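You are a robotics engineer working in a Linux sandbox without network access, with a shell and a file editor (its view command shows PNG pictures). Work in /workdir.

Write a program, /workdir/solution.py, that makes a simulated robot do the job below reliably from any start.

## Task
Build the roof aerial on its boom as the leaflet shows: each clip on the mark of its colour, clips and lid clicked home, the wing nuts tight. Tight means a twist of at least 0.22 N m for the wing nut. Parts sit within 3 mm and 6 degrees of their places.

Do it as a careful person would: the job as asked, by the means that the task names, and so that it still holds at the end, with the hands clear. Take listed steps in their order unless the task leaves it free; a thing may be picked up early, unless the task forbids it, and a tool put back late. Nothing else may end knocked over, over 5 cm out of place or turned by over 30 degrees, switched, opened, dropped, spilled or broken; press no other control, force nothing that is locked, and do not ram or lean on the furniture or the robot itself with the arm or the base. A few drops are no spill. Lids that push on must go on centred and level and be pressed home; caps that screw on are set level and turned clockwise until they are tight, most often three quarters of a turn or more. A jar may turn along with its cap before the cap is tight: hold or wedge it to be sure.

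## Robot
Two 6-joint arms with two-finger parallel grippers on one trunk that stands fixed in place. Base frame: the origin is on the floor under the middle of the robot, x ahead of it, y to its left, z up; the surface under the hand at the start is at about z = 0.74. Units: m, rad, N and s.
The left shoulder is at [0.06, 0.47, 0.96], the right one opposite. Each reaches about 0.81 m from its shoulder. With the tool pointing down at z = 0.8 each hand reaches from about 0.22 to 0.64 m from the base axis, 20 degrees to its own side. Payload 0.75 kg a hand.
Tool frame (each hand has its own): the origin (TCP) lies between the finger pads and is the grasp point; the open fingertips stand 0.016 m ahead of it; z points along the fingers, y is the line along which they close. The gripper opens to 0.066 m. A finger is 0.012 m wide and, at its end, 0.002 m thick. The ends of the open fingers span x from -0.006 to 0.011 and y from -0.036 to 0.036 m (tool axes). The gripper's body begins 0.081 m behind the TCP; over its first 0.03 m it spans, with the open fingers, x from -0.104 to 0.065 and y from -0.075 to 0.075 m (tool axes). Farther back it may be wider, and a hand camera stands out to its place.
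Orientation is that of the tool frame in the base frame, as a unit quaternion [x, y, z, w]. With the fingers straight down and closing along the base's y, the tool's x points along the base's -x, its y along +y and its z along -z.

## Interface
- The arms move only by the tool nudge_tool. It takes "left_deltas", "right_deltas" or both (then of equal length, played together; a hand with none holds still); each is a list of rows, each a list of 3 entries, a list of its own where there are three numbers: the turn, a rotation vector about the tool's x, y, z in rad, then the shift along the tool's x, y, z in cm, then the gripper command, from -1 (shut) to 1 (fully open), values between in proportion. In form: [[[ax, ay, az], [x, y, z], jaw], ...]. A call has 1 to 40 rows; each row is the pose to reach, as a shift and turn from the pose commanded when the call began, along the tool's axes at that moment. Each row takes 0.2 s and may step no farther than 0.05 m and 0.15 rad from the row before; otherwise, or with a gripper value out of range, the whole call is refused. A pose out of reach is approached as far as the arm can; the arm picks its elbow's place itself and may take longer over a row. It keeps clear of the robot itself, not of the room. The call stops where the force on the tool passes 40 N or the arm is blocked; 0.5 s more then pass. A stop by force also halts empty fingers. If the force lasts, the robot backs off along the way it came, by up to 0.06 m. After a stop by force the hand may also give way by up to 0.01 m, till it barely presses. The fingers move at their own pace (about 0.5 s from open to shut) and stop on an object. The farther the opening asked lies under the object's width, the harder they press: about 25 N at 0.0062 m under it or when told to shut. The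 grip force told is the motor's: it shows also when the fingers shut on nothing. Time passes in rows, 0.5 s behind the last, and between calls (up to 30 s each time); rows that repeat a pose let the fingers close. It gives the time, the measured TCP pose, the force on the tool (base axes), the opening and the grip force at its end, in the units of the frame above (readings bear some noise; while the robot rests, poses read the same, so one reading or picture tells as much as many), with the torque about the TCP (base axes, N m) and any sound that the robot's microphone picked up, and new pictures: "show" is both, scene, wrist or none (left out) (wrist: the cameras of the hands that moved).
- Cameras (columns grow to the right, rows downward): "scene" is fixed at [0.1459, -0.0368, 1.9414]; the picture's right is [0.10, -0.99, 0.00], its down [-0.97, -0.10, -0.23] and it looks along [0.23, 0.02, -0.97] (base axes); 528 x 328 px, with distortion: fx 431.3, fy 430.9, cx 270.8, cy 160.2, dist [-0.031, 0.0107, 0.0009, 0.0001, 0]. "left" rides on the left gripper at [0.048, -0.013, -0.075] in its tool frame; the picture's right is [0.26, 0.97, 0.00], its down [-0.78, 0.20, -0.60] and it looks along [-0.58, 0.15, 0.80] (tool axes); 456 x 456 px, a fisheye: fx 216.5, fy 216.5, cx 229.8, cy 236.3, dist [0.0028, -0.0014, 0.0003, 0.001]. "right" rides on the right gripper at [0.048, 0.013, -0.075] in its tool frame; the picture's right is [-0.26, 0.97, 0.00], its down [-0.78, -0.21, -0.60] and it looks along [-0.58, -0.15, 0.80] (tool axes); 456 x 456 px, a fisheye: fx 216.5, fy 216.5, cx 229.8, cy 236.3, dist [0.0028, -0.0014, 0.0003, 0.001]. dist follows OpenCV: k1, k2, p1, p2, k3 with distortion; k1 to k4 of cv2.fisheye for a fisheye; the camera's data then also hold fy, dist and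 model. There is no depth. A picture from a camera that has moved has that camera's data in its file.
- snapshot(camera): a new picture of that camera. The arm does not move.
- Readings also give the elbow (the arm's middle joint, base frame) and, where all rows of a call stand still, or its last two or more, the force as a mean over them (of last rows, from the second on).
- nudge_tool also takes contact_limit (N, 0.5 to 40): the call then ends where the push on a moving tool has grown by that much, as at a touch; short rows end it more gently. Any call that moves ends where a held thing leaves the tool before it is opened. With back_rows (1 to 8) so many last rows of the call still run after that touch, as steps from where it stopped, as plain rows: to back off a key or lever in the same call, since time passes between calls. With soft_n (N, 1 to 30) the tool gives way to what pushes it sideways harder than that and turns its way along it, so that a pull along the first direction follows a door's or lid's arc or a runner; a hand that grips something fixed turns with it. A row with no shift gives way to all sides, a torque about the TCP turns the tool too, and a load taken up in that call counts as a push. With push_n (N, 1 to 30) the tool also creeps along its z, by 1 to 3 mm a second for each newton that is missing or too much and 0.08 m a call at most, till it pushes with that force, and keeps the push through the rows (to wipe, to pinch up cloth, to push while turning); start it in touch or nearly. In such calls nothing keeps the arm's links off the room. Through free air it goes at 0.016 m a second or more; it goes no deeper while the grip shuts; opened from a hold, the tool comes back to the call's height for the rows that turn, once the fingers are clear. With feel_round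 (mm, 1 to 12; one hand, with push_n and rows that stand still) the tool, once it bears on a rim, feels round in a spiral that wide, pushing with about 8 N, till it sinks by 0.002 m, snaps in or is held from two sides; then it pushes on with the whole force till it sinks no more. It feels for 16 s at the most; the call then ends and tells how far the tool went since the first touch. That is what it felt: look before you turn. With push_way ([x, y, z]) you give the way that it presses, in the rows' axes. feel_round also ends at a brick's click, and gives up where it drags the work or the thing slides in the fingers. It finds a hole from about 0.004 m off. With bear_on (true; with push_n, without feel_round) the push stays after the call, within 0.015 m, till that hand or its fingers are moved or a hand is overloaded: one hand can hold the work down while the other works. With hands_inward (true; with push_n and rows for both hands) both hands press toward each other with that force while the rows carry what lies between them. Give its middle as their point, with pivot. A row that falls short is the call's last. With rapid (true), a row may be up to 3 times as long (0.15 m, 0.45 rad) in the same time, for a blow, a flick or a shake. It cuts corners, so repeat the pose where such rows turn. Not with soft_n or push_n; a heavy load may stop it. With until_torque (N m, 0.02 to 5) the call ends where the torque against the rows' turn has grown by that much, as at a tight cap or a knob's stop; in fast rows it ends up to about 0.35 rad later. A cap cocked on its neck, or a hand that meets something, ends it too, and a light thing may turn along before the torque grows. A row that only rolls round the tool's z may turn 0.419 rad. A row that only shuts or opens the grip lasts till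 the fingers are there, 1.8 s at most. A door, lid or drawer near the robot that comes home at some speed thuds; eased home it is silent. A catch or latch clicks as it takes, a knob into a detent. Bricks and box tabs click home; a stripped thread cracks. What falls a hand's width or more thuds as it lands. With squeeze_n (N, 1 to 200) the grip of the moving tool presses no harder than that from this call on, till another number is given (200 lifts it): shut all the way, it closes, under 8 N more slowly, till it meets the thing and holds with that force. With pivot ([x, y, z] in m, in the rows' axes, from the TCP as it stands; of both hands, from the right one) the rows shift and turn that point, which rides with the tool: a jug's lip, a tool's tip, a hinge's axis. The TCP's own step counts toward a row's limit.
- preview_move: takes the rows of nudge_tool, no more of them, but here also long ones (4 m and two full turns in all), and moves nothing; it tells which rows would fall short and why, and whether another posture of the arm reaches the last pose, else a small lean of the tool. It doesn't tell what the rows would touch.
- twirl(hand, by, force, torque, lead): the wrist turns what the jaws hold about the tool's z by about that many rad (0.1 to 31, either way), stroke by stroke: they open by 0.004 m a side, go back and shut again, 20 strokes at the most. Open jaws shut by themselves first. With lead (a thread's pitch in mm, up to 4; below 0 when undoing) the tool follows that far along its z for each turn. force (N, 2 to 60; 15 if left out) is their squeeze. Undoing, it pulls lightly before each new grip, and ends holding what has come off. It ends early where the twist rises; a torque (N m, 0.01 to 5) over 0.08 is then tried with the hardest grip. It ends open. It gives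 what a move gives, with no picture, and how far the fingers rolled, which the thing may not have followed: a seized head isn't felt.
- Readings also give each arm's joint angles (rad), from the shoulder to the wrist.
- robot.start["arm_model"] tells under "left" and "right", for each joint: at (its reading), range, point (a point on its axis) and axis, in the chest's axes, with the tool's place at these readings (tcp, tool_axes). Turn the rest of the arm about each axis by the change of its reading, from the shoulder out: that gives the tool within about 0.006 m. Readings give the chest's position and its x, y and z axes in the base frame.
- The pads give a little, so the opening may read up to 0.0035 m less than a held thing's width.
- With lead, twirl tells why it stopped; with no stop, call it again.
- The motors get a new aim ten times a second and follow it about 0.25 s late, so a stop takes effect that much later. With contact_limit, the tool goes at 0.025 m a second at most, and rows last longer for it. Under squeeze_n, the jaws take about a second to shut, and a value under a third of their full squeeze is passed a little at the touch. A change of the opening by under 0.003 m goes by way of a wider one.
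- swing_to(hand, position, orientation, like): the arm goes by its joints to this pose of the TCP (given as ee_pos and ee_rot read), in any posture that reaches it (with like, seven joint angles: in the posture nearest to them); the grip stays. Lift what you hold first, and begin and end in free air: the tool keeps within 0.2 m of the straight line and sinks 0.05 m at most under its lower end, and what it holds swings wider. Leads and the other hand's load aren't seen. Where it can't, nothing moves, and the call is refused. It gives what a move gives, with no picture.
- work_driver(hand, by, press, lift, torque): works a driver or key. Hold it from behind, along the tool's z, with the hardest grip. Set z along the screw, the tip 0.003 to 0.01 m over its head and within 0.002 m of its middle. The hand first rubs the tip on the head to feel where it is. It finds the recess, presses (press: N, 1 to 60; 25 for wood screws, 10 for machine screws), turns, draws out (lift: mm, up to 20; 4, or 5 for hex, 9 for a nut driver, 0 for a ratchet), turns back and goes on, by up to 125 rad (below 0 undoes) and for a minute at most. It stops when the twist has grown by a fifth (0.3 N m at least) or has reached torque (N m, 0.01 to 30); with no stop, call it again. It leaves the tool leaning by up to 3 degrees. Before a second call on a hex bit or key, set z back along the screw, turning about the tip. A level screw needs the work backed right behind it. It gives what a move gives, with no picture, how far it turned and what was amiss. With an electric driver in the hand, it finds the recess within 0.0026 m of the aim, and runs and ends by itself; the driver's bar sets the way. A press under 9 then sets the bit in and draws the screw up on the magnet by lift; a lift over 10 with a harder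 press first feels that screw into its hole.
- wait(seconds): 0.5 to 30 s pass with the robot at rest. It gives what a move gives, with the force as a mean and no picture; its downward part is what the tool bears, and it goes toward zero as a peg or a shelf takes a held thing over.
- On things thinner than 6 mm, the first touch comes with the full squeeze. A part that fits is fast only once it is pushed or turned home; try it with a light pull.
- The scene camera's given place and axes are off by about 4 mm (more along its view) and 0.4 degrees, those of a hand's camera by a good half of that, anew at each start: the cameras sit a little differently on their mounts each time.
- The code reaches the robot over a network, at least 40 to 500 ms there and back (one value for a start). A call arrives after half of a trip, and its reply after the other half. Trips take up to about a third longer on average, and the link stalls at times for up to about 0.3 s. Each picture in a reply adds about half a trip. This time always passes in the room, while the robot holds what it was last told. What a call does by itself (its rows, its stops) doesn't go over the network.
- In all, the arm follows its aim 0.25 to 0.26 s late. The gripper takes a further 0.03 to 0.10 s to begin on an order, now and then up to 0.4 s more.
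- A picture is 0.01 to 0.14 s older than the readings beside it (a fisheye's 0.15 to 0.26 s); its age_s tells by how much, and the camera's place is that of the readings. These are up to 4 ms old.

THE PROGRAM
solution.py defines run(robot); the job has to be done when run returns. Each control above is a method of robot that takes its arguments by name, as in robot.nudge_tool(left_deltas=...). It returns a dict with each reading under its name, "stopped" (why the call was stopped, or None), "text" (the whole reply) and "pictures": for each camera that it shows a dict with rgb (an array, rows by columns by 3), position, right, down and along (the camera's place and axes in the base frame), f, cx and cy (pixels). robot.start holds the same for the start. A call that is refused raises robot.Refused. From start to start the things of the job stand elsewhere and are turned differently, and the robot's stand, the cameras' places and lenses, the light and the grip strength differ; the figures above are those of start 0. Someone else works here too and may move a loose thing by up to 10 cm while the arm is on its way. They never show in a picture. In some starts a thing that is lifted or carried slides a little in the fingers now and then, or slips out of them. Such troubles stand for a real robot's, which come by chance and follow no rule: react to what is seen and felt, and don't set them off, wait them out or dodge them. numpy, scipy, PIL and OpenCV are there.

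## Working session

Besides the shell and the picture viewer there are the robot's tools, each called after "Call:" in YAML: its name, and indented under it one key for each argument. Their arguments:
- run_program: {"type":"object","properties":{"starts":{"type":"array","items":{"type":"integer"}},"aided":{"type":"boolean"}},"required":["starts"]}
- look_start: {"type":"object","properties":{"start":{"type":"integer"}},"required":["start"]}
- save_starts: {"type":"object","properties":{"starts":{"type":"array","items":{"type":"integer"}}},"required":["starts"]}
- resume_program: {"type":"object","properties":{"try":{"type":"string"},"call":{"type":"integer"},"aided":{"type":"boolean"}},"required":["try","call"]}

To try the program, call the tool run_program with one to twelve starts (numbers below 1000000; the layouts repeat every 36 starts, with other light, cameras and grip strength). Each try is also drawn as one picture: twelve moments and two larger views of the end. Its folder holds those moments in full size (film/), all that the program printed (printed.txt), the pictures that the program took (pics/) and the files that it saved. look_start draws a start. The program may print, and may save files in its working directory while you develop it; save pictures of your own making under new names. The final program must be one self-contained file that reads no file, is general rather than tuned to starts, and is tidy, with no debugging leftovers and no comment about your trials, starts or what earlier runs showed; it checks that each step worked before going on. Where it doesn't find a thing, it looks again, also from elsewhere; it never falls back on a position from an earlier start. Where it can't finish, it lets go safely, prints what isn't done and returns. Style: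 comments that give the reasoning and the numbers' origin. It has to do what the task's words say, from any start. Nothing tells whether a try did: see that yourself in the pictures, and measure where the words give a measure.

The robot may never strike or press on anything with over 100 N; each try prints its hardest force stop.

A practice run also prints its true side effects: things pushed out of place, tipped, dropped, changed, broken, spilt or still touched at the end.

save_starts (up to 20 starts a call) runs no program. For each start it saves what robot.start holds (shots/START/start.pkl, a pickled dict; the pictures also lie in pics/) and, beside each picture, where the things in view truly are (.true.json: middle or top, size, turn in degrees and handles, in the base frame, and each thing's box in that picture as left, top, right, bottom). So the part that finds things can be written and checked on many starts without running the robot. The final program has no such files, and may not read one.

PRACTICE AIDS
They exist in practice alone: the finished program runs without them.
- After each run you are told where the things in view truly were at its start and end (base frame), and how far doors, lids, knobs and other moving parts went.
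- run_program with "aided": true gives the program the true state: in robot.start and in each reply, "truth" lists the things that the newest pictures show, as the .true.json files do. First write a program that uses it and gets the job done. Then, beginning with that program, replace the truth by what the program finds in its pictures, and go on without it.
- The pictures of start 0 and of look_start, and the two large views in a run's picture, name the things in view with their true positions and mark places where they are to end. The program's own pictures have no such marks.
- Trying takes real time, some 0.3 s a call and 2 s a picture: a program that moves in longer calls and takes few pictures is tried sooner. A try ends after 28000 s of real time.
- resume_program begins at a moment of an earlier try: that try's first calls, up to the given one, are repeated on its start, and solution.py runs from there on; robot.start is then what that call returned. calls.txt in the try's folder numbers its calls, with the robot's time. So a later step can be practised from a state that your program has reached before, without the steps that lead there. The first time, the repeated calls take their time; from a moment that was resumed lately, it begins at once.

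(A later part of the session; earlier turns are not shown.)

```bash
cd /workdir && cat src/50_room.py src/55_parts.py
```

```text
# ---------------------------------------------------------------- the table and its things

CELL = 2 * MM
GRID = np.moveaxis(np.mgrid[0.15:0.95:CELL, -0.85:0.95:CELL], 0, -1)
UPRIGHT = np.eye(4)
PROPPED_UP = doubt(3, 8)
FIT_FLOOR = doubt(0.3, 0.15)
TRUNK_FRONT, TRUNK_HEIGHT = 0.195, 0.17


def cells(points):
    """Index into maps of the table; points beyond it get its border."""
    index = np.rint((points[..., :2] - GRID[0, 0]) / CELL).astype(int)
    return tuple(np.moveaxis(np.clip(index, 0, np.array(GRID.shape[:2]) - 1), -1, 0))


def widened(image, by):
    size = 2 * round(by / CELL) + 1
    return cv2.dilate(np.float32(image), cv2.getStructuringElement(cv2.MORPH_ELLIPSE, (size, size)))


class Thing(Frame):
    def __init__(self, belief, name, solids):
        super().__init__(belief)
        self.name, self.shape = name, Shape(solids)
        self.found = False
        sides = [pose(turn=np.radians(turn)) for turn in
                 ((0, 0, 0), (180, 0, 0), (90, 0, 0), (-90, 0, 0), (0, 90, 0), (0, -90, 0))]
        self.skin = np.vstack([apply(inv(side), self.top_view(side)[0]) for side in sides])

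    def top_view(self, lean):
        """Points 1.3 mm apart on its upper side when it lies so, and their paints."""
        corners = apply(lean, self.shape.starts)
        low, high, eye = corners.min(0) + 0.1 * MM, corners.max(0), np.array([0, 0, 50])
        rays = np.mgrid[low[0]:high[0]:1.3 * MM, low[1]:high[1]:1.3 * MM, 0:1].reshape(3, -1).T
        rays -= eye
        ranges, paints, _ = cast([(self.shape, pose(-eye) @ lean)], rays)
        hit = np.isfinite(ranges)
        return eye + rays[hit] * ranges[hit, None], paints[hit]


def stencils(top, paints):
    """A mask for each paint of a top view, and one for the ring of table around it."""
    half = int(norm(top[:, :2], axis=1).max() / CELL) + 8
    index = np.rint(top[:, :2] / CELL).astype(int) + half
    masks = {paint: np.zeros((2 * half + 1,) * 2, np.float32) for paint in set(paints)}
    for paint, mask in masks.items():
        mask[tuple(index[paints == paint].T)] = 1
    whole = sum(masks.values()) > 0
    masks['table'] = widened(whole, 12 * MM) - widened(whole, 6 * MM)
    return {paint: mask / mask.sum() for paint, mask in masks.items()}


def camera_pose(view):
    return view.arm.hand.pose_at(view.angles) @ view.arm.camera.local


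def sightings(view, points):
    """The pixels of a map of points, and their worth: slanting looks smear and hide things."""
    camera = np.float32(camera_pose(view))
    rays = np.float32(points) - camera[:3, 3]
    pixels = view.project(rays @ camera[:3, :3])
    steepness = rays[..., 2] ** 2 / (rays ** 2 @ np.ones(3, np.float32))
    return pixels, sample(view.unhidden, pixels) * steepness ** 6


def best_views(views, place):
    return sorted(views, key=lambda view: -sightings(view, [[place[:3, 3]]])[1].item())


def plan_view(views, paint, height, ground=GRID):
    """How much the level at this height looks like the paint, seen from above."""
    total, weights = np.zeros(ground.shape[:2], np.float32), 1e-3
    level = np.insert(ground, 2, TABLE + height, -1)
    for view in views:
        pixels, weight = sightings(view, level)
        total, weights = total + weight * sample(view.likeness(paint), pixels), weights + weight
    return total / weights


class Room:
    """The things on the table, as far as the pictures have shown them."""

    def __init__(self, belief, parts):
        self.belief, self.parts = belief, parts
        self.boom = Thing(belief, 'boom', boom_solids() + cradle_solids())
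        self.bench = np.zeros(GRID.shape[:2], bool)
        self.standing = np.zeros(GRID.shape[:2], np.float32)
        self.overhanging = np.float32(GRID[..., 0] < TRUNK_FRONT) * TRUNK_HEIGHT

    def things(self, but=None):
        return [thing for thing in [self.boom] + self.parts if thing.found and thing is not but]

    def taken(self, margin, but=None):
        """A map of the cells that the known things cover."""
        covered = np.zeros(GRID.shape[:2])
        for thing in self.things(but):
            covered[cells(apply(thing.pose, thing.skin))] = 1
        return widened(covered, margin) > 0

    def fit(self, view, thing, moved_by=0):
        """Fits a thing to a view, and gives how the fit hangs on the belief."""
        camera = view.arm.camera
        view.arm.hand.read(view.angles)
        seen_from = inv(camera.pose)
        slopes = adjoint(inv(thing.pose)) @ (thing.slopes() - camera.slopes())
        others = [(other.shape, seen_from @ other.pose) for other in self.things(but=thing)]
        others.append((view.fingers, inv(camera.local)))
        # It searches wider than the filter believes, lest one bad fit lock out good ones.
        spread = 2 * self.belief.spread(slopes) + np.diag((2 * FIT_FLOOR) ** 2 + moved_by ** 2)
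        return Fit(view, thing.shape, seen_from @ thing.pose, spread, others), slopes

    def observe(self, view, things, leeways=()):
        """Learns from where a view shows these things, and gives their fits."""
        fits = {}
        for thing in things:
            fits[thing], slopes = self.fit(view, thing)
            moved_by = np.zeros(6)
            for leeway in leeways:
                # A thing is taken to have moved only if that explains the picture clearly better.
                wider, _ = self.fit(view, thing, leeway)
                if wider.good and wider.score > (fits[thing].score + 0.1) * fits[thing].good:
                    fits[thing], moved_by = wider, leeway
            if fits[thing].good:
                thing.loosen(moved_by)
                self.belief.learn(slopes, fits[thing], FIT_FLOOR)
        view.arm.hand.read(view.arm.angles)
        return fits

    def observe_fingers(self, view):
        """The fingers' outline tells how the camera truly sits on the hand."""
        arm = view.arm
        slopes = adjoint(inv(arm.hand.pose)) @ (arm.hand.slopes() - arm.camera.slopes())
        shape = Shape(finger_solids(view.opening, FINGER_ENDS, 'pad'))
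        roots = Shape(finger_solids(view.opening, FINGER_COVER[1:], 'finger'))
        guess = inv(arm.camera.local)
        fit = Fit(view, shape, guess, 2 * self.belief.spread(slopes), [(roots, guess)])
        if fit.good:
            self.belief.learn(slopes, fit, FIT_FLOOR)
        return fit

    def likely_places(self, thing, views, leans, count, ground=GRID, slack=0):
        """Scores and poses on the table whose top view looks like the thing, the best first."""
        free = np.float32(~self.taken(4 * MM, but=thing)[cells(ground)])
        best, chosen, tried = np.zeros(free.shape), np.zeros(free.shape, int), []
        for lean in leans:
            top, paints = thing.top_view(lean)
            plans = {paint: plan_view(views, paint, top[paints == paint, 2].mean(), ground)
                     for paint in PAINTS.keys() & set(paints)}
            plans = {paint: widened(free * plan, slack) for paint, plan in plans.items()}
            table = np.maximum(plan_view(views, 'table', top[:, 2].mean(), ground), 1 - free)
            # An upright part looks the same after half a turn.
            circle = 180 if abs(lean[2, 2]) > 0.99 and thing is not self.boom else 360
            for turn in map(about_z, np.arange(0, circle, 5) * DEGREE):
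                masks = stencils(apply(turn, top), paints)
                shares = [np.maximum(cv2.filter2D(plan, -1, masks[paint] - masks['table']), 0.02)
                          for paint, plan in plans.items()]
                score = np.prod(shares, axis=0) ** (1 / len(shares))
                score *= cv2.filter2D(table, -1, masks['table'])
                chosen[score > best] = len(tried)
                tried.append(turn @ lean)
                best = np.maximum(best, score)
        places = []
        while best.max() > 0.04 and len(places) < count:
            cell = np.unravel_index(best.argmax(), best.shape)
            places.append((best[cell], pose((*ground[cell], TABLE)) @ tried[chosen[cell]]))
            best[norm(ground - ground[cell], axis=-1) < 0.025] = 0
        return places

    def find_boom(self, views):
        """Finds the boom in single views, for only through it do the views come to agree."""
        boom, middle = self.boom, GRID[50:300, 200:700]
        guesses = [guess for view in views if abs(camera_pose(view)[1, 3]) < 0.22
                   for guess in self.likely_places(boom, [view], [UPRIGHT], 1, middle, 8 * MM)]
        for _, place in sorted(guesses, key=lambda guess: -guess[0]):
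            boom.put(None, place, doubt((20, 20, 0.1), (0.05, 0.05, 4)))
            nearest = sorted(views, key=lambda view: apart(camera_pose(view), place))
            boom.found = sum(self.observe(view, [boom])[boom].good for view in nearest) >= 4
            if boom.found:
                break
        return boom.found

    def find(self, part, views, guesses, leeways=()):
        """Takes the guess whose edges fit the views best, if two views bear it out."""
        def merit(place):
            part.lay(place)
            fits = [self.fit(view, part, sum(leeways))[0] for view in best_views(views, place)[:3]]
            return sum(fit.score for fit in fits)

        part.found = False
        if guesses:
            place = max((place for _, place in guesses), key=merit)
            part.lay(place)
            part.found = sum(self.observe(view, [part], leeways)[part].good
                             for view in best_views(views, place)[:4]) >= 2
        for view in views:
            view.arm.hand.read(view.arm.angles)
        return part.found

    def chart(self, views):
        """Maps the heights of all that is neither bare table nor part of the kit."""
        kit = np.vstack([apply(thing.pose, thing.skin) for thing in self.things()])
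        beyond = np.maximum(kit[:, :2].min(0) - GRID, GRID - kit[:, :2].max(0))
        # Floor and walls may look like the table, so only the kit's own span is trusted.
        self.bench = (beyond < 0).all(-1)
        covered = (plan_view(views, 'table', 0) < 0.45) & ~self.taken(8 * MM)
        covered &= GRID[..., 0] > kit[:, 0].min()
        _, regions = cv2.connectedComponents(np.uint8(widened(covered, 4 * MM) == 0))
        bare = widened(regions == np.bincount(regions[self.bench])[1:].argmax() + 1, 4 * MM)
        # What is under 5 cm wide is but the smear of a part.
        covered = cv2.morphologyEx(1 - bare, cv2.MORPH_OPEN, np.ones((25, 25))) > 0
        # A leaflet hides all behind it; it leans back by 20 degrees and is 0.28 m high.
        leaflets = np.logical_and.accumulate(covered[::-1])[::-1]
        slopes = np.minimum(leaflets.cumsum(0) * CELL / np.tan(20 * DEGREE), 0.29)
        # The rest is taken as high as the label feeder, whose label juts 35 mm forward.
        boxes = 0.078 * (covered & ~leaflets)
        self.standing = np.float32(np.where(beyond[..., 1] > 0.13, 0.5, slopes + boxes))
        labels = widened(np.roll(boxes, -round(0.035 / CELL), 0), 4 * MM)
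        self.overhanging = np.maximum(self.overhanging, labels)


# ---------------------------------------------------------------- grips and seats

# The hand's pose in the part's frame, the part's width there, the grip's cost (1 is as
# much as setting the part down once more), and whether it will do to seat the part.
Grip = collections.namedtuple('Grip', 'pose width cost firm')
FROM_ABOVE, ALL_ROUND = range(-50, 51, 10), range(-180, 180, 10)
FINGER_ROOM = 8 * MM
BACKED = pose((0, 0, -20 * MM))


def grips(middles, turns, width, cost=0.0, rolls=(0,), pitches=FROM_ABOVE, pads=(2, 0, 10)):
    """Grips (mm, degrees) that close along the turned y axis, leaning about x and y.

    The point between the pads, given in the tool's frame, goes to a middle on the part,
    or to its twin half a turn round.
    """
    middles = sorted({(s * x, s * y, z) for x, y, z in middles for s in SIDES})
    made = []
    for middle, turn, flip, roll, pitch in itertools.product(
            np.array(middles) * MM, *map(np.radians, (turns, (0, 180), rolls, pitches))):
        # The pads' lowest corner reaches equally far past the middle however they are pitched.
        rise = (6 * abs(np.cos(pitch)) + 7 * abs(np.sin(pitch)) - 6) * MM * np.sign(np.cos(pitch))
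        hand = (pose(middle, (0, 0, turn + flip)) @ pose(turn=(roll, 0, 0))
                @ pose((0, 0, rise), (0, pitch, 0)) @ FINGERS_DOWN @ pose(np.multiply(pads, -MM)))
        made.append(Grip(hand, width * MM, cost + 1 + hand[2, 2], firm=not cost))
    return made


class Part(Thing):
    """A loose thing with its grips, and its seat on the boom.

    The seat is (y, z) in the boom's drawing; from the hover height over it (mm) the part
    just clears the boom and the studs.
    """

    def __init__(self, belief, name, solids, seat, hover, fixing, all_grips):
        super().__init__(belief, name, solids)
        self.hover, self.fixing, self.fitted = hover * MM, fixing, False
        turns = np.arange(0, 360, 30 if fixing == 'thread' else 180) * DEGREE
        self.seats = np.array([pose(np.r_[0, seat] * MM, (0, 0, turn)) for turn in turns])
        self.middle = self.skin.mean(0) * (0, 0, 1)
        # Its skin thinned to the outermost point in every 5 mm, for the many checks of room.
        outermost = self.skin[np.argsort(-norm((self.skin - self.middle) / self.shape.high, 1, 1))]
        self.cloud = outermost[np.unique(outermost // (5 * MM), axis=0, return_index=True)[1]]
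        self.grips = sorted(filter(self.admits, all_grips), key=lambda grip: grip.cost)

    def admits(self, grip):
        """Whether the part itself stays out of the wedges of the open fingers."""
        x, y, z = apply(inv(grip.pose), self.cloud).T
        back, out = 16 * MM - z, abs(y) - grip.width / 2
        in_finger = ((back > 0) & (abs(x - 3 * MM) < 5 * MM + 0.33 * back)
                     & (out > 1.5 * MM) & (out < FINGER_ROOM / 2 + 2 * MM + 0.42 * back))
        return not (in_finger | (back > 0.09)).any()

    def leaning(self, axis, degrees):
        """Its pose on the table when it leans so far about its x (0) or y (1) axis."""
        turned = pose(turn=np.eye(3)[axis] * degrees * DEGREE) @ pose(-self.middle)
        return raised(turned, -apply(turned, self.shape.starts)[:, 2].min())

    def tips_to(self, axis, degrees):
        """The lean at which it comes to rest when let go at this one."""
        lowest = min((degrees, degrees - 5, degrees + 5),
                     key=lambda angle: apply(self.leaning(axis, angle), self.middle)[2])
        return degrees if lowest == degrees else self.tips_to(axis, lowest)

    def rests(self):
        """The ways it may lie after a fall; standing on end is too unlikely."""
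        angles = {(axis, self.tips_to(axis, degrees))
                  for axis in (0, 1) for degrees in range(5, 180, 10)}
        rests = [self.leaning(*lean) for lean in sorted(angles) if lean not in ((1, 0), (1, 180))]
        return [rest for rest in rests if apply(rest, self.middle)[2] < 22 * MM]

    def leans(self):
        """Costs and poses in which to let it go, cheapest those that soonest get it upright."""
        leans = [(0, UPRIGHT)]
        for axis, side, degrees in itertools.product((0, 1), SIDES, range(10, 121, 10)):
            rest = self.tips_to(axis, degrees + 5)
            leans.append((rest / 30 + abs(degrees - rest) / 25, self.leaning(axis, side * degrees)))
        return sorted(leans, key=lambda lean: lean[0])

    def slipping(self, millimetres, degrees):
        """Standard deviations for sliding and turning on the table, however it lies."""
        up = abs(self.pose[2, :3])
        return doubt(millimetres * (1.02 - up), degrees * (0.02 + up))

    def lay(self, place):
        self.put(None, place, np.zeros(6))
        self.loosen(self.slipping(4, 6))


def leaflet_steps(belief):
    """The parts, step by step; within a step the order is free.

    The grips that have a cost only serve to move a part, or to right one that has fallen.
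    """
    part = functools.partial(Part, belief)
    by_legs = grips([(0, 0, 3), (0, 7, 3)], [90], 28.8, 0.6, pitches=ALL_ROUND)
    by_rod = grips([(28, 0, 20), (50, 0, 20)], [0], 8, 0.5,
                   ALL_ROUND, range(-30, 31, 15), pads=(2, 0, 12.5))
    directors = [part(colour + ' director', director_solids(colour), (MARKS[colour], 36), 15,
                      'click', grips([(0, 0, 21)], [0], 16) + by_rod) for colour in COLOURS]
    dipole = part('dipole', dipole_solids(), (MARKS['black'], 36), 15, 'click',
                  grips([(0, 0, 26)], [0], 40) + by_legs
                  + grips([(0, 0, 29.5)], [90], 50, 0.2, pitches=ALL_ROUND))
    lid = part('lid', lid_solids(), (MARKS['black'], 66), 9, 'click',
               grips([(0, 0, 13.5)], [0], 40) + grips([(0, 0, 13.5)], [90], 50)
               + grips([(0, 0, 22)], range(0, 180, 15), 9, 0.7)
               + grips([(15, 0, 10.5)], [0], 40, 0.8, pitches=ALL_ROUND)
               + grips([(0, 10, 10.5)], [90], 50, 0.8, pitches=ALL_ROUND))
    saddle = part('saddle', saddle_solids(), (222, 48), 30, None,
                  grips([(0, 0, 7.5)], [90], 32) + grips([(0, 30, 12)], [90], 32, 0.4)
                  + grips([(0, 46, 8)], [90], 32, 0.8, pitches=ALL_ROUND)
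                  + grips([(10, 30, 8), (-10, 30, 8)], [90], 16, 0.8, rolls=(90, -90)))
    reflector = part('reflector', reflector_solids(), (122, 36), 21, None,
                     grips([(0, 0, 20.5)], [0], 26) + grips([(35, 0, 20.5)], [0], 26, 0.7) + by_legs
                     + grips([(30, 7, 19.5), (-30, 7, 19.5)], [0], 3, 0.8, rolls=(90, -90)))
    strap = part('strap', strap_solids(), (222, 64), 14, None,
                 grips([(0, 0, 11)], [90], 26) + grips([(0, 30, 6.2)], [90], 26, 1)
                 + grips([(0, 46, 1.5)], [90], 26, 1, pitches=ALL_ROUND)
                 + grips([(7, 0, 13.5)], [90], 3, 1, rolls=(90, -90)))
    # Only a grip on the hub, in line with the wrist and between the wings, can screw a nut.
    on_nut = (grips([(0, 0, 9)], [90], 15, pitches=[0], pads=(0.5, 0, 10))
              + grips([(0, 0, 9)], [90], 15, 0.2)
              + grips([(0, 0, 15), (3, 0, 14)], [0], 33, 0.3, pitches=ALL_ROUND))
    nuts = [part(f'wing nut {i}', nut_solids(), seat, 12, 'thread', on_nut)
            for i, seat in enumerate([(122, 57), (180, 67), (264, 67)], 1)]
    return [directors, [dipole], [lid], [saddle, reflector], [strap], nuts]
```

```bash
cd /workdir && cat src/60_plan.py
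```

```text
# ---------------------------------------------------------------- room to move

# Joint limits (rad) a little inside the true ones, and off the stretched elbow and wrist.
LOWEST = np.array([-2.0, -1.0, 0.55, -2.4, 0.22, -2.9])
HIGHEST = np.array([2.0, 1.17, 2.6, 2.4, 1.9, 2.9])
EASE = np.array([0.1, 0.04, 0.15, 0.8, 0.13, 0.15])


def strain(angles):
    """0 for an easy posture, rising to 1 at a joint's limit, and infinite beyond."""
    slack = (np.minimum(angles - LOWEST, HIGHEST - angles) / EASE).min(-1)
    return np.where(slack >= 0, np.maximum(1 - slack, 0) + 0.03 * abs(angles[..., 5]), np.inf)


def cage(solid, counts):
    """Points on the skin of a solid that is lofted between two rectangles."""
    low, high, _ = solid
    shares = np.mgrid[tuple(slice(0, 1, count * 1j) for count in counts)].reshape(3, -1).T
    u, v, w = shares[(shares % 1 == 0).any(1)].T[..., None]
    corners = low + w[..., None] * (high - low)
    return corners[:, 0] + u * (corners[:, 1] - corners[:, 0]) + v * (corners[:, 3] - corners[:, 0])


@functools.cache
def finger_points(opening):
    sections = (-3, 8.5, 0, 2, 16), (-26, 26, 5, 26, -42), (-21, 21, 5, 28, -76)
    return np.vstack([cage(solid, (4, 3, levels)) for solid, levels
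                      in zip(finger_solids(opening, sections, 'finger'), (10, 3) * 2)])


# The fingers' rail, the brackets on both sides of it, and the wrist. They fill the spans
# that the task gives; their shape is as the other hand's camera shows it.
BODY_POINTS = np.vstack([cage(box(*span, 'body'), counts) for span, counts in (
    ((-22, 22, -75, 75, -115, -78), (3, 9, 3)), ((36, 65, -26, 26, -110, -76), (3, 4, 3)),
    ((-118, -36, -26, 26, -158, -99), (5, 4, 4)), ((-38, 38, -38, 38, -245, -140), (3, 3, 4)))])


class Terrain:
    """Height maps of the table, with some things left out or as if they were fitted."""

    def __init__(self, room, without=(), fitted=()):
        self.low, self.tall = room.standing.copy(), np.maximum(room.standing, room.overhanging)
        placed = [(thing, thing.pose) for thing in room.things() if thing not in without]
        for thing, place in placed + [(part, room.boom.pose @ part.seats[0]) for part in fitted]:
            skin = apply(place, thing.skin)
            heights = np.float32(skin[:, 2] - TABLE)
            np.maximum.at(self.tall, cells(skin), heights)
            # A lying part can pass under the boom and under all that is fitted to it.
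            np.maximum.at(self.low, cells(skin), heights * (heights < 45 * MM))
        self.roofs, self.bench = widened(self.tall * (self.tall > self.low), 4 * MM), room.bench
        self.padded = functools.cache(self.pad)

    def pad(self, margin):
        heights = widened(self.tall, margin)
        return np.where(heights > 0, heights + margin, max(margin - 6 * MM, 0))

    def covers(self, points):
        return (points[:, 2] - TABLE < self.roofs[cells(points)] - 25 * MM).any()

    def hits(self, poses, points, margin):
        """For each pose, whether any of the points that it carries is within the margin."""
        moved = points @ poses[:, :3, :3].transpose(0, 2, 1) + poses[:, None, :3, 3]
        return (moved[..., 2] - TABLE < self.padded(margin)[cells(moved)]).any(1)

    def hits_hand(self, poses, opening, margin):
        # The body's points lie farther apart, so they get more margin.
        return (self.hits(poses, finger_points(round(opening, 3)), margin)
                | self.hits(poses, BODY_POINTS, margin + 8 * MM))

    def route(self, arm, target):
        """Joint waypoints to a pose: up and back from both ends as far as needs be."""
        def toll(first, second):
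            way = np.linspace(first, second, int(norm((first - second) * SWEEP) / 0.012) + 2)
            poses = np.array([arm.hand.pose_at(angles) for angles in way])
            # What slips out of the fingers should fall on the table, not beside it.
            cost = len(way) + 5 * bool(arm.held) * np.sum(~self.bench[cells(poses[:, :3, 3])])
            for margin, price in ((2 * MM, 1000), (16 * MM, 10)):
                hit = self.hits_hand(poses, max(arm.opening, arm.asked_opening), margin)
                if arm.held:
                    hit |= self.hits(poses @ arm.held.local, arm.held.cloud, margin)
                cost += price * hit.sum()
            return cost

        def gates(end):
            place = arm.hand.pose_at(end)
            options = [arm.hand.angles_for(pose((-back, 0, up)) @ place)
                       for back in (0, 0.04, 0.1, 0.2) for up in (0, 0.03, 0.07, 0.12) if back or up]
            options += [end - (0, up, 0, 0, 0, 0) for up in (0.1, 0.2, 0.35)]
            return [(0, end)] + [(toll(end, gate), gate) for gate in options
                                 if np.isfinite(strain(gate))]

        goal = arm.hand.angles_for(target)
        if np.isnan(goal).any():
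            raise Setback('out of reach')
        least, best = np.inf, None
        pairs = itertools.product(gates(arm.angles), gates(goal))
        for (leave, first), (enter, second) in sorted(pairs, key=lambda p: p[0][0] + p[1][0]):
            if leave + enter < least and (cost := leave + toll(first, second) + enter) < least:
                least, best = cost, [first, second, goal]
        return best


# About how far a radian of each joint sweeps the hand or what it holds.
SWEEP = np.array([0.6, 0.6, 0.4, 0.2, 0.2, 0.15])


# ---------------------------------------------------------------- planning a part's way

Take = collections.namedtuple('Take', 'cost arm grip way_out')
Drop = collections.namedtuple('Drop', 'cost place seat')
NO_TAKE, NO_DROP = Take(np.inf, None, None, None), Drop(np.inf, None, None)


class Planner:
    """Chooses the hand and the grip for a part, and where that grip can bring it."""

    def __init__(self, room, arms, part, without=(), fitted=()):
        self.room, self.arms, self.part = room, arms, part
        self.terrain = Terrain(room, (part, *without), fitted)

    def effort(self, arm, grip, places):
        """The cost of holding the part at each of these places; infinite where it can't be."""
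        poses = places @ grip.pose
        costs = np.maximum(*(strain(arm.hand.rough_angles(raised(poses, up))) for up in (0, 0.045)))
        for margin, price in ((2 * MM, np.inf), (6 * MM, 0.5)):
            left = np.flatnonzero(np.isfinite(costs))
            if len(left):
                hit = self.terrain.hits_hand(poses[left], grip.width + FINGER_ROOM, margin)
                costs[left[hit]] += price
        return costs

    def ways_out(self):
        """Paths that slide the part to where it can be lifted, the shortest first."""
        here, cloud = self.part.pose, self.part.cloud
        if self.part.carrier or not self.terrain.covers(apply(here, cloud)):
            return [here[None]]
        middle, ways = pose(here[:3, 3]), []
        for turn, heading in itertools.product((0, 0.6, -0.6), np.arange(24) * np.pi / 12):
            for length in np.arange(0.02, 0.2, 0.01):
                step = np.array([length * np.cos(heading), length * np.sin(heading), 0, 0, 0, turn])
                end = nudged(middle, step * (1 - 6 * MM / length)) @ inv(middle) @ here
                if not self.terrain.covers(apply(end, cloud)):
                    way = np.array([raised(nudged(middle, share * step) @ inv(middle) @ here, 2 * MM)
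                                    for share in np.linspace(0, 1, int(length / 0.008) + 2)])
                    swept = np.vstack([apply(place, cloud) for place in way[1:]])
                    if (swept[:, 2] - TABLE > self.terrain.low[cells(swept)]).all():
                        ways.append((length + 0.1 * abs(turn), np.concatenate([[here], way])))
                    break
        return [way for _, way in sorted(ways, key=lambda pair: pair[0])[:10]]

    def takes(self, grip):
        """How each hand can get the part free with this grip."""
        from_above = (self.part.pose @ grip.pose)[2, 2] < -0.4
        for arm in self.arms:
            if from_above and np.isfinite(self.effort(arm, grip, self.part.pose[None])):
                ways = [Take(grip.cost + self.effort(arm, grip, way).max() + 0.08 * (len(way) - 1),
                             arm, grip, way[1:]) for way in self.ways_out]
                yield min(ways, key=lambda take: take.cost, default=NO_TAKE)

    def best_take(self, onward=lambda arm, grip: 0):
        best = NO_TAKE
        for grip in itertools.takewhile(lambda grip: grip.cost < best.cost, self.part.grips):
            for take in self.takes(grip):
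                if take.cost < best.cost and (cost := take.cost + onward(take.arm, grip)) < best.cost:
                    best = take._replace(cost=cost)
        return best

    def to_seat(self, arm, grip):
        if not grip.firm:
            return NO_DROP
        places = self.room.boom.pose @ self.part.seats
        # A leaning hand sees less of the seat, and pushes less truly.
        costs = self.effort(arm, grip, places) + 6 * (1 + grip.pose[2, 2])
        return Drop(costs.min(), places[costs.argmin()], self.part.seats[costs.argmin()])

    def spots(self):
        """Bare places for the part, and the cost from each to the seat in one or two grips."""
        free = self.room.bench & (widened(self.terrain.tall, 12 * MM) == 0)
        middles = GRID[::8, ::8][free[::8, ::8]]
        places = []
        for turn in np.arange(12) * np.pi / 12:
            shadow = apply(about_z(turn), self.part.cloud)[:, :2]
            places += [pose((x, y, TABLE), (0, 0, turn + flip)) for flip in (0, np.pi)
                       for x, y in middles[free[cells(middles[:, None] + shadow)].all(1)]]
        places = np.random.default_rng(0).permutation(places)[:600].reshape(-1, 4, 4)
        holds = [(arm, grip) for arm in self.arms for grip in self.part.grips if grip.cost < 0.5]
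        costs = np.array([grip.cost + self.effort(arm, grip, places) for arm, grip in holds])
        seating = np.array([[self.to_seat(arm, grip).cost] for arm, grip in holds])
        relay = (costs + (costs + seating).min(0)).min(1, keepdims=True, initial=np.inf) + 1
        return places, (costs + np.minimum(seating, relay)).min(0)

    def to_table(self, arm, grip):
        """The best bare place, with the part as near to upright as the table lets the hand go."""
        spots, onward = self.spots
        costs = 1 + onward + 0.3 * norm(spots[:, :2, 3] - self.part.pose[:2, 3], axis=1)
        hand = np.vstack([finger_points(round(grip.width + FINGER_ROOM, 3)), BODY_POINTS])
        for cost, lean in self.part.leans:
            fall = max(0.1 * MM - apply(lean @ grip.pose, hand)[:, 2].min(), 0)
            if fall < 5 * MM:
                places = spots @ raised(lean, fall)
                totals = cost + costs + fall / (5 * MM) + self.effort(arm, grip, places)
                if np.isfinite(totals).any():
                    return Drop(totals.min(), places[totals.argmin()], None)
        return NO_DROP

    def onward(self, arm, grip):
        """The seat if the grip serves well there, else the better of seat and table."""
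        direct = self.to_seat(arm, grip)
        if direct.cost < 1:
            return direct
        return min(direct, self.to_table(arm, grip), key=lambda drop: drop.cost)
```

```bash
cd /workdir && cat src/70_job.py
```

```text
# ---------------------------------------------------------------- the job

class DeadEnd(Exception):
    """The job cannot be finished."""


# How far the boom shifts in its cradle when a part goes on, and each kind of part on its seat.
BOOM_PLAY = doubt((0.5, 0.3, 0), (0, 0, 0.1))
SEAT_PLAY = {'click': doubt(0.1, 0.2), None: doubt((0.4, 0.4, 0.1), 0.4),
             'thread': doubt(0.2, (0.5, 0.5, 25))}
# Where to try a part, round its seat as seen (mm): the pictures are good to about 1 mm.
AIMS = ((0, 0), (0, 0), (0.7, -0.7), (-0.7, 0.7), (-0.7, -0.7), (0.7, 0.7), (0, -1.5), (0, 1.5))
# A nut rests on its stud this far over its seat, six turns of the thread.
THREAD = 6 * MM
# The task's 0.22 N m, the wrist's friction of up to 0.11 N m, and 0.2 N m to spare.
TIGHT = 0.53


def play_between_pads(grip):
    """Between the pads a part can slide, and swivel about the line of their closing."""
    closing = abs(grip.pose[:3, 1])
    return doubt(0.6 - 0.55 * closing, 0.2 + closing) * (1 if grip.firm else 1.5)


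def parking(arm):
    return pose((0.3, -0.44 * HANDS[arm.name], 1.0)) @ FINGERS_DOWN


def lookouts(arm):
    """Poses from which a hand's camera covers its half of the table, in two rows."""
    side = -HANDS[arm.name]
    # The right hand keeps inside its shoulder, for a wall may stand just beyond.
    lanes = [side * y for y in (0.6, 0.44, 0.28, 0.12) if side * y > -0.5]
    near = [pose((0.36, y, 0.96)) for y in lanes] + [pose((0.45, lanes[-1], 0.96))]
    far = [pose((0.53, y, 0.96), (0, 0, y - shoulder(arm.name)[1])) @ pose(turn=(0, -0.35, 0))
           for y in lanes[::-1]]
    return [place @ FINGERS_DOWN for place in near + far]


class Job:
    """One hand works at a time, while the other is parked."""

    def __init__(self, robot):
        belief = Belief()
        self.arms = [Arm(robot, name, belief) for name in HANDS]
        self.steps = leaflet_steps(belief)
        self.room = Room(belief, sum(self.steps, []))

    # ------------------------------------------------------------ getting about, looking

    def travel(self, target, opening=None):
        """Goes round what is in the way, with the narrower of the old and the new opening."""
        arm = self.arm
        if opening and opening < arm.asked_opening:
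            arm.set_opening(opening)
        arm.follow(Terrain(self.room, [arm.held]).route(arm, target))
        if opening and opening > arm.asked_opening:
            arm.set_opening(opening)

    def use(self, arm):
        if arm is not self.arm:
            self.travel(parking(self.arm))
            self.arm = arm

    def view_from(self, arm, place):
        # If the arm is stopped short, a picture from there serves as well.
        with contextlib.suppress(Setback):
            self.use(arm)
            self.travel(place, WIDE_OPEN)
        return self.arm.view()

    def views_round(self, place):
        """Close pictures of a place on the table from three sides."""
        terrain, spot = Terrain(self.room), np.r_[place[:2, 3], TABLE]
        arm = min(self.arms, key=lambda arm: norm(spot - shoulder(arm.name)))
        x, y, _ = spot - shoulder(arm.name)
        for turn in (-1.6, 0, 1.6):
            for back, slant in itertools.product((0.09, 0.13, 0.18), np.arange(0, 1, 0.15)):
                post = (pose(spot, (0, 0, np.arctan2(y, x))) @ pose(turn=(0, -slant, 0))
                        @ about_z(turn) @ FINGERS_DOWN @ pose((0, 0, -back)))
                if (np.isfinite(strain(arm.hand.rough_angles(post)))
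                        and not terrain.hits_hand(post[None], WIDE_OPEN, 16 * MM)):
                    view = self.view_from(arm, post)
                    self.room.observe(view, [self.room.boom])
                    yield view
                    break

    def survey(self):
        room, views = self.room, []
        for arm in self.arms:
            arm.follow([arm.hand.angles_for(parking(arm))])
        for shift in (0, -0.03):
            for arm in self.arms:
                for place in lookouts(arm):
                    views.append(self.view_from(arm, pose((shift, -shift, 0)) @ place))
                    room.observe_fingers(views[-1])
            if room.find_boom(views):
                break
        else:
            raise DeadEnd('the boom is not to be seen')
        # The large parts go first, as bits of them look like the small ones.
        for part in sorted(room.parts, key=lambda part: -norm(part.shape.high)):
            guesses = room.likely_places(part, views, [UPRIGHT], 4)
            any(room.find(part, views, [guess]) for guess in guesses)
        room.chart(views)

    def seek(self, part):
        """Looks for a part near where it last was, then everywhere, and closely at each hint."""
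        room, last = self.room, part.pose
        for reach in (0.27, np.inf):
            views = [self.view_from(arm, place) for arm in self.arms for place in lookouts(arm)
                     if apart(place, last) < reach]
            hints = [place for _, place in room.likely_places(part, views, part.rests, 3)]
            for hint in hints + [last]:
                close = list(self.views_round(hint))
                row, column = np.maximum(cells(hint[:3, 3]), 100)
                ground = GRID[row - 100:row + 100, column - 100:column + 100]
                guesses = [guess for rest in part.rests
                           for guess in room.likely_places(part, close, [rest], 2, ground)]
                if room.find(part, close, guesses, [PROPPED_UP]):
                    return
        raise DeadEnd(f'the {part.name} is not to be seen')

    def look(self, part, leeway):
        """Measures a part, which may have moved by about so much; gives whether it was seen."""
        room, view = self.room, self.arm.view()
        near = [other for other in room.things(but=part)[1:] if apart(other.pose, part.pose) < 0.13]
        for other in near + [part]:
            if not other.carrier:
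                other.loosen(other.slipping(1.5, 2))
        room.observe(view, [room.boom] + near)
        return room.observe(view, [part], [leeway, 3 * leeway])[part].good

    def look_at_held(self):
        return self.look(self.arm.held, 3 * play_between_pads(self.arm.grip))

    def nearest_seat(self, part):
        on_boom = inv(self.room.boom.pose) @ part.pose
        return min(part.seats, key=lambda seat: norm(step_between(seat, on_boom)))

    def off_seat(self, part):
        """How far a part is from its seat: sideways, upward and in angle."""
        step = step_between(self.room.boom.pose @ self.nearest_seat(part), part.pose)
        return norm(step[:2]), step[2], norm(step[3:5] if part.fixing == 'thread' else step[3:])

    def is_seated(self, part, proud=2.5 * MM):
        aside, above, askew = self.off_seat(part)
        return aside < 3 * MM and above < proud and askew < 6 * DEGREE

    # ------------------------------------------------------------ handling

    def grasp(self, part, take):
        self.use(take.arm)
        arm, grip, expected = take.arm, take.grip, part.pose
        self.travel(raised(part.pose @ grip.pose @ BACKED, 15 * MM), grip.width + FINGER_ROOM)
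        part.found = self.look(part, part.slipping(1.5, 2))
        if not part.found:
            raise Setback('it is not where it was')
        if norm(apply(part.pose - expected, part.cloud), axis=1).max() > 6 * MM:
            raise Setback('it has moved')
        arm.settle(part.pose @ grip.pose @ BACKED, doubt((1.5, 1.5, 3), 2))
        arm.held, arm.grip = part, grip
        arm.settle(part.pose @ grip.pose)
        arm.set_opening(0)
        # The pads give by up to 3.5 mm.
        if arm.shut_on_nothing or not -4.5 * MM < arm.opening - grip.width < 3 * MM:
            raise Setback('the fingers missed it')
        self.note_held(part)

    def note_held(self, part):
        # The pads centre the part and square it up; along them it stays as it was seen.
        hand, grip = self.arm.hand, self.arm.grip
        miss = step_between(grip.pose, inv(part.pose) @ hand.pose) * (1, 0, 1, 0, 1, 0)
        part.put(hand, inv(nudged(grip.pose, miss)), play_between_pads(grip) + FIT_FLOOR)

    def lift(self, take):
        arm = self.arm
        if len(take.way_out):
            arm.follow([arm.hand.angles_for(place @ take.grip.pose) for place in take.way_out])
        arm.slide(raised(arm.hand.pose, 0.04), 0.015)
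        self.look_at_held()

    def release(self):
        arm = self.arm
        arm.set_opening(max(arm.grip.width, arm.opening) + FINGER_ROOM)
        arm.held = None
        with contextlib.suppress(Setback):
            arm.slide(arm.hand.pose @ BACKED)
            arm.slide(raised(arm.hand.pose, 15 * MM))

    def set_down(self, part, place):
        arm = self.arm
        self.travel(raised(place, 25 * MM) @ arm.grip.pose)
        self.look_at_held()
        # The hand keeps to the pose that was planned, even if the part has swivelled in it.
        landing = place @ arm.grip.pose @ part.local
        sunk = apply(place, part.cloud)[:, 2].min() - apply(landing, part.cloud)[:, 2].min()
        arm.slide(raised(place, min(sunk, 8 * MM) - 2 * MM) @ arm.grip.pose, 0.005)
        part.lay(place)
        self.release()
        part.found = place[2, 2] > 0.99 and self.look(part, part.slipping(3, 3))

    def line_up(self, part, seat):
        """Brings the held part over a seat, until a picture shows it there."""
        for _ in range(3):
            self.arm.settle(raised(self.room.boom.pose @ seat, part.hover) @ inv(part.local))
            self.look_at_held()
            miss = step_between(self.room.boom.pose @ seat, part.pose)
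            if norm(miss[:2]) < 1 * MM and norm(miss[3:]) < 2 * DEGREE:
                break

    def press(self, part):
        """Presses a clip with up to 25 N till it clicks, or starts a nut; gives if it is on."""
        arm, force = self.arm, 0
        if part.fixing == 'click' and self.off_seat(part)[1] < 8 * MM:
            while not arm.clicked and force < 20:
                arm.bear_down(5)
                force += 5
            arm.bear_down(-force)
        if part.fixing == 'thread' and self.is_seated(part, THREAD + 2 * MM):
            arm.roll(min(np.pi, 2.4 - arm.rolled), 0.3, until_torque=0.2)
        self.room.boom.loosen(BOOM_PLAY)
        if part.fixing == 'click' and arm.clicked:
            return True
        proud = {'click': 0.3 * MM, 'thread': THREAD + 0.8 * MM, None: 2.5 * MM}[part.fixing]
        return self.look_at_held() and self.is_seated(part, proud)

    def insert(self, part, seat):
        arm = self.arm
        arm.clicked = False
        self.travel(raised(self.room.boom.pose @ seat, part.hover + 15 * MM) @ inv(part.local))
        for x, y in AIMS:
            self.look_at_held()
            slid = step_between(inv(arm.grip.pose), part.local)
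            if norm(slid / (doubt(2.5, 5) if part.fixing == 'thread' else doubt(7, 15))) > 1:
                raise Setback('it has slid in the fingers')
            self.line_up(part, pose((x * MM, y * MM, 0)) @ seat)
            hovering = arm.hand.pose
            arm.lower(part.hover + 10 * MM)
            if self.press(part):
                return
            arm.slide(raised(hovering, 5 * MM))
        raise Setback('it does not go home')

    def regrip(self, nut):
        """The fingers go half a turn back round the wings, their tips 5.5 mm over the seat."""
        arm = self.arm
        arm.set_opening(0.043)
        arm.roll(-np.pi, 0.4)
        heading = np.arctan2(-arm.hand.pose[0, 1], arm.hand.pose[1, 1])
        arm.settle(raised(pose(nut.pose[:3, 3], (0, 0, heading)), (5.5 + 16) * MM) @ FINGERS_DOWN,
                   doubt((1.3, 1.3, 2), 2))
        arm.set_opening(0)
        if arm.opening < 8 * MM:
            raise Setback('it is no longer on its stud')

    def screw(self, nut):
        """Half a turn at a time. Should the hub slip, the fingers' edges drive the wings."""
        arm = self.arm
        nut.put(self.room.boom, nut.seats[0], SEAT_PLAY['thread'])
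        for stroke in range(24):
            self.regrip(nut)
            # A rising twist before the fourth of the six turns is a rub, not the seat.
            if arm.roll(np.pi, 0.3, until_torque=0.2) and stroke >= 7:
                # Once the nut bears, the twist grows by about 1 N m a radian.
                for _ in range(12):
                    if arm.torque[2] < TIGHT and arm.rolled < HIGHEST[5]:
                        arm.roll(0.1, 0.3)
                if arm.torque[2] >= TIGHT:
                    # The wrist unwinds, so as not to flick on as the fingers open.
                    arm.roll(-0.04, 0.3)
                    nut.put(arm.hand, inv(arm.grip.pose), SEAT_PLAY['thread'])
                    return
        raise DeadEnd(f'{nut.name} does not get tight')

    def note_on_boom(self, part):
        part.put(self.room.boom, self.nearest_seat(part), SEAT_PLAY[part.fixing])

    def check_seat(self, part):
        self.room.boom.loosen(BOOM_PLAY)
        self.look(part, doubt(2, 3))
        part.fitted = self.is_seated(part)

    def fasten(self, part):
        """Lets go of a part on its seat, and checks that it stays there."""
        if part.fixing == 'thread':
            self.screw(part)
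        self.note_on_boom(part)
        self.release()
        self.check_seat(part)
        # What has clicked or been drawn tight is fast, and pulling at it would lift the boom.
        part.fitted |= part.fixing == 'thread' or part.fixing == 'click' and self.arm.clicked
        if not part.fitted:
            raise Setback('it does not sit right')

    def move(self, part, take, drop):
        """Takes a part to its seat, or one stage nearer."""
        self.grasp(part, take)
        self.lift(take)
        if drop.seat is None:
            self.set_down(part, drop.place)
        else:
            self.insert(part, drop.seat)
            self.fasten(part)

    def free_hand(self):
        """Sets down what the hand carries; lets go of what it only touches."""
        arm, part = self.arm, self.arm.held
        for _ in range(2):
            if arm.held and part.carrier is arm.hand and not arm.shut_on_nothing:
                place = Planner(self.room, self.arms, part).to_table(arm, arm.grip).place
                with contextlib.suppress(Setback):
                    if place is None:
                        arm.lower(arm.hand.pose[2, 3] - TABLE)
                        break
                    self.set_down(part, place)
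        if arm.held:
            part.lay(part.pose)
            part.found = False
            self.release()

    # ------------------------------------------------------------ the order of work

    def next_move(self, due):
        """A part to move, how to take it and where to."""
        planner = functools.partial(Planner, self.room, self.arms)
        loose = [part for part in self.room.parts if not part.fitted]

        def shut_in_by(part):
            seat = self.room.boom.pose @ part.seats[0]
            return [other for other in loose if other is not part and apart(other.pose, seat) < 0.3
                    and planner(other, loose, [part]).best_take().cost
                    > planner(other, loose).best_take().cost + 0.8]

        in_the_way = []
        for part in due:
            plan = planner(part)
            take = plan.best_take(lambda *hold: plan.onward(*hold).cost)
            hindered = shut_in_by(part) if take.arm else [part]
            if not hindered:
                return part, take, plan.onward(take.arm, take.grip)
            in_the_way += hindered
        # Each part that is due would shut another one in, or is itself hemmed in by one.
        for part in in_the_way:
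            for other in sorted(loose, key=lambda other: apart(other.pose, part.pose))[:5]:
                if planner(part, [other]).best_take().arm:
                    later = planner(other, fitted=set(loose[:loose.index(other)] + due) - {other})
                    take = planner(other).best_take(lambda *hold: later.to_table(*hold).cost)
                    if take.arm:
                        return other, take, later.to_table(take.arm, take.grip)
        raise DeadEnd(f'no hand gets at the {in_the_way[0].name}')

    def build(self):
        self.survey()
        tries = collections.Counter()
        for step in self.steps:
            while due := [part for part in step if not part.fitted]:
                for part in self.room.parts:
                    if not part.found:
                        self.seek(part)
                part, take, drop = self.next_move(due)
                tries[part] += 1
                if tries[part] > 14:
                    raise DeadEnd(f'the {part.name} was tried too often')
                try:
                    self.move(part, take, drop)
                except Setback as setback:
                    print(f'Trying the {part.name} again: {setback}.')
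                    self.free_hand()


def run(robot):
    job = Job(robot)
    try:
        job.build()
    except (DeadEnd, Setback) as reason:
        job.free_hand()
        left = ', '.join(part.name for part in job.room.parts if not part.fitted)
        print(f'Stopped: {reason}. Not fitted: {left}.')
    with contextlib.suppress(Setback):
        job.travel(parking(job.arm))
```

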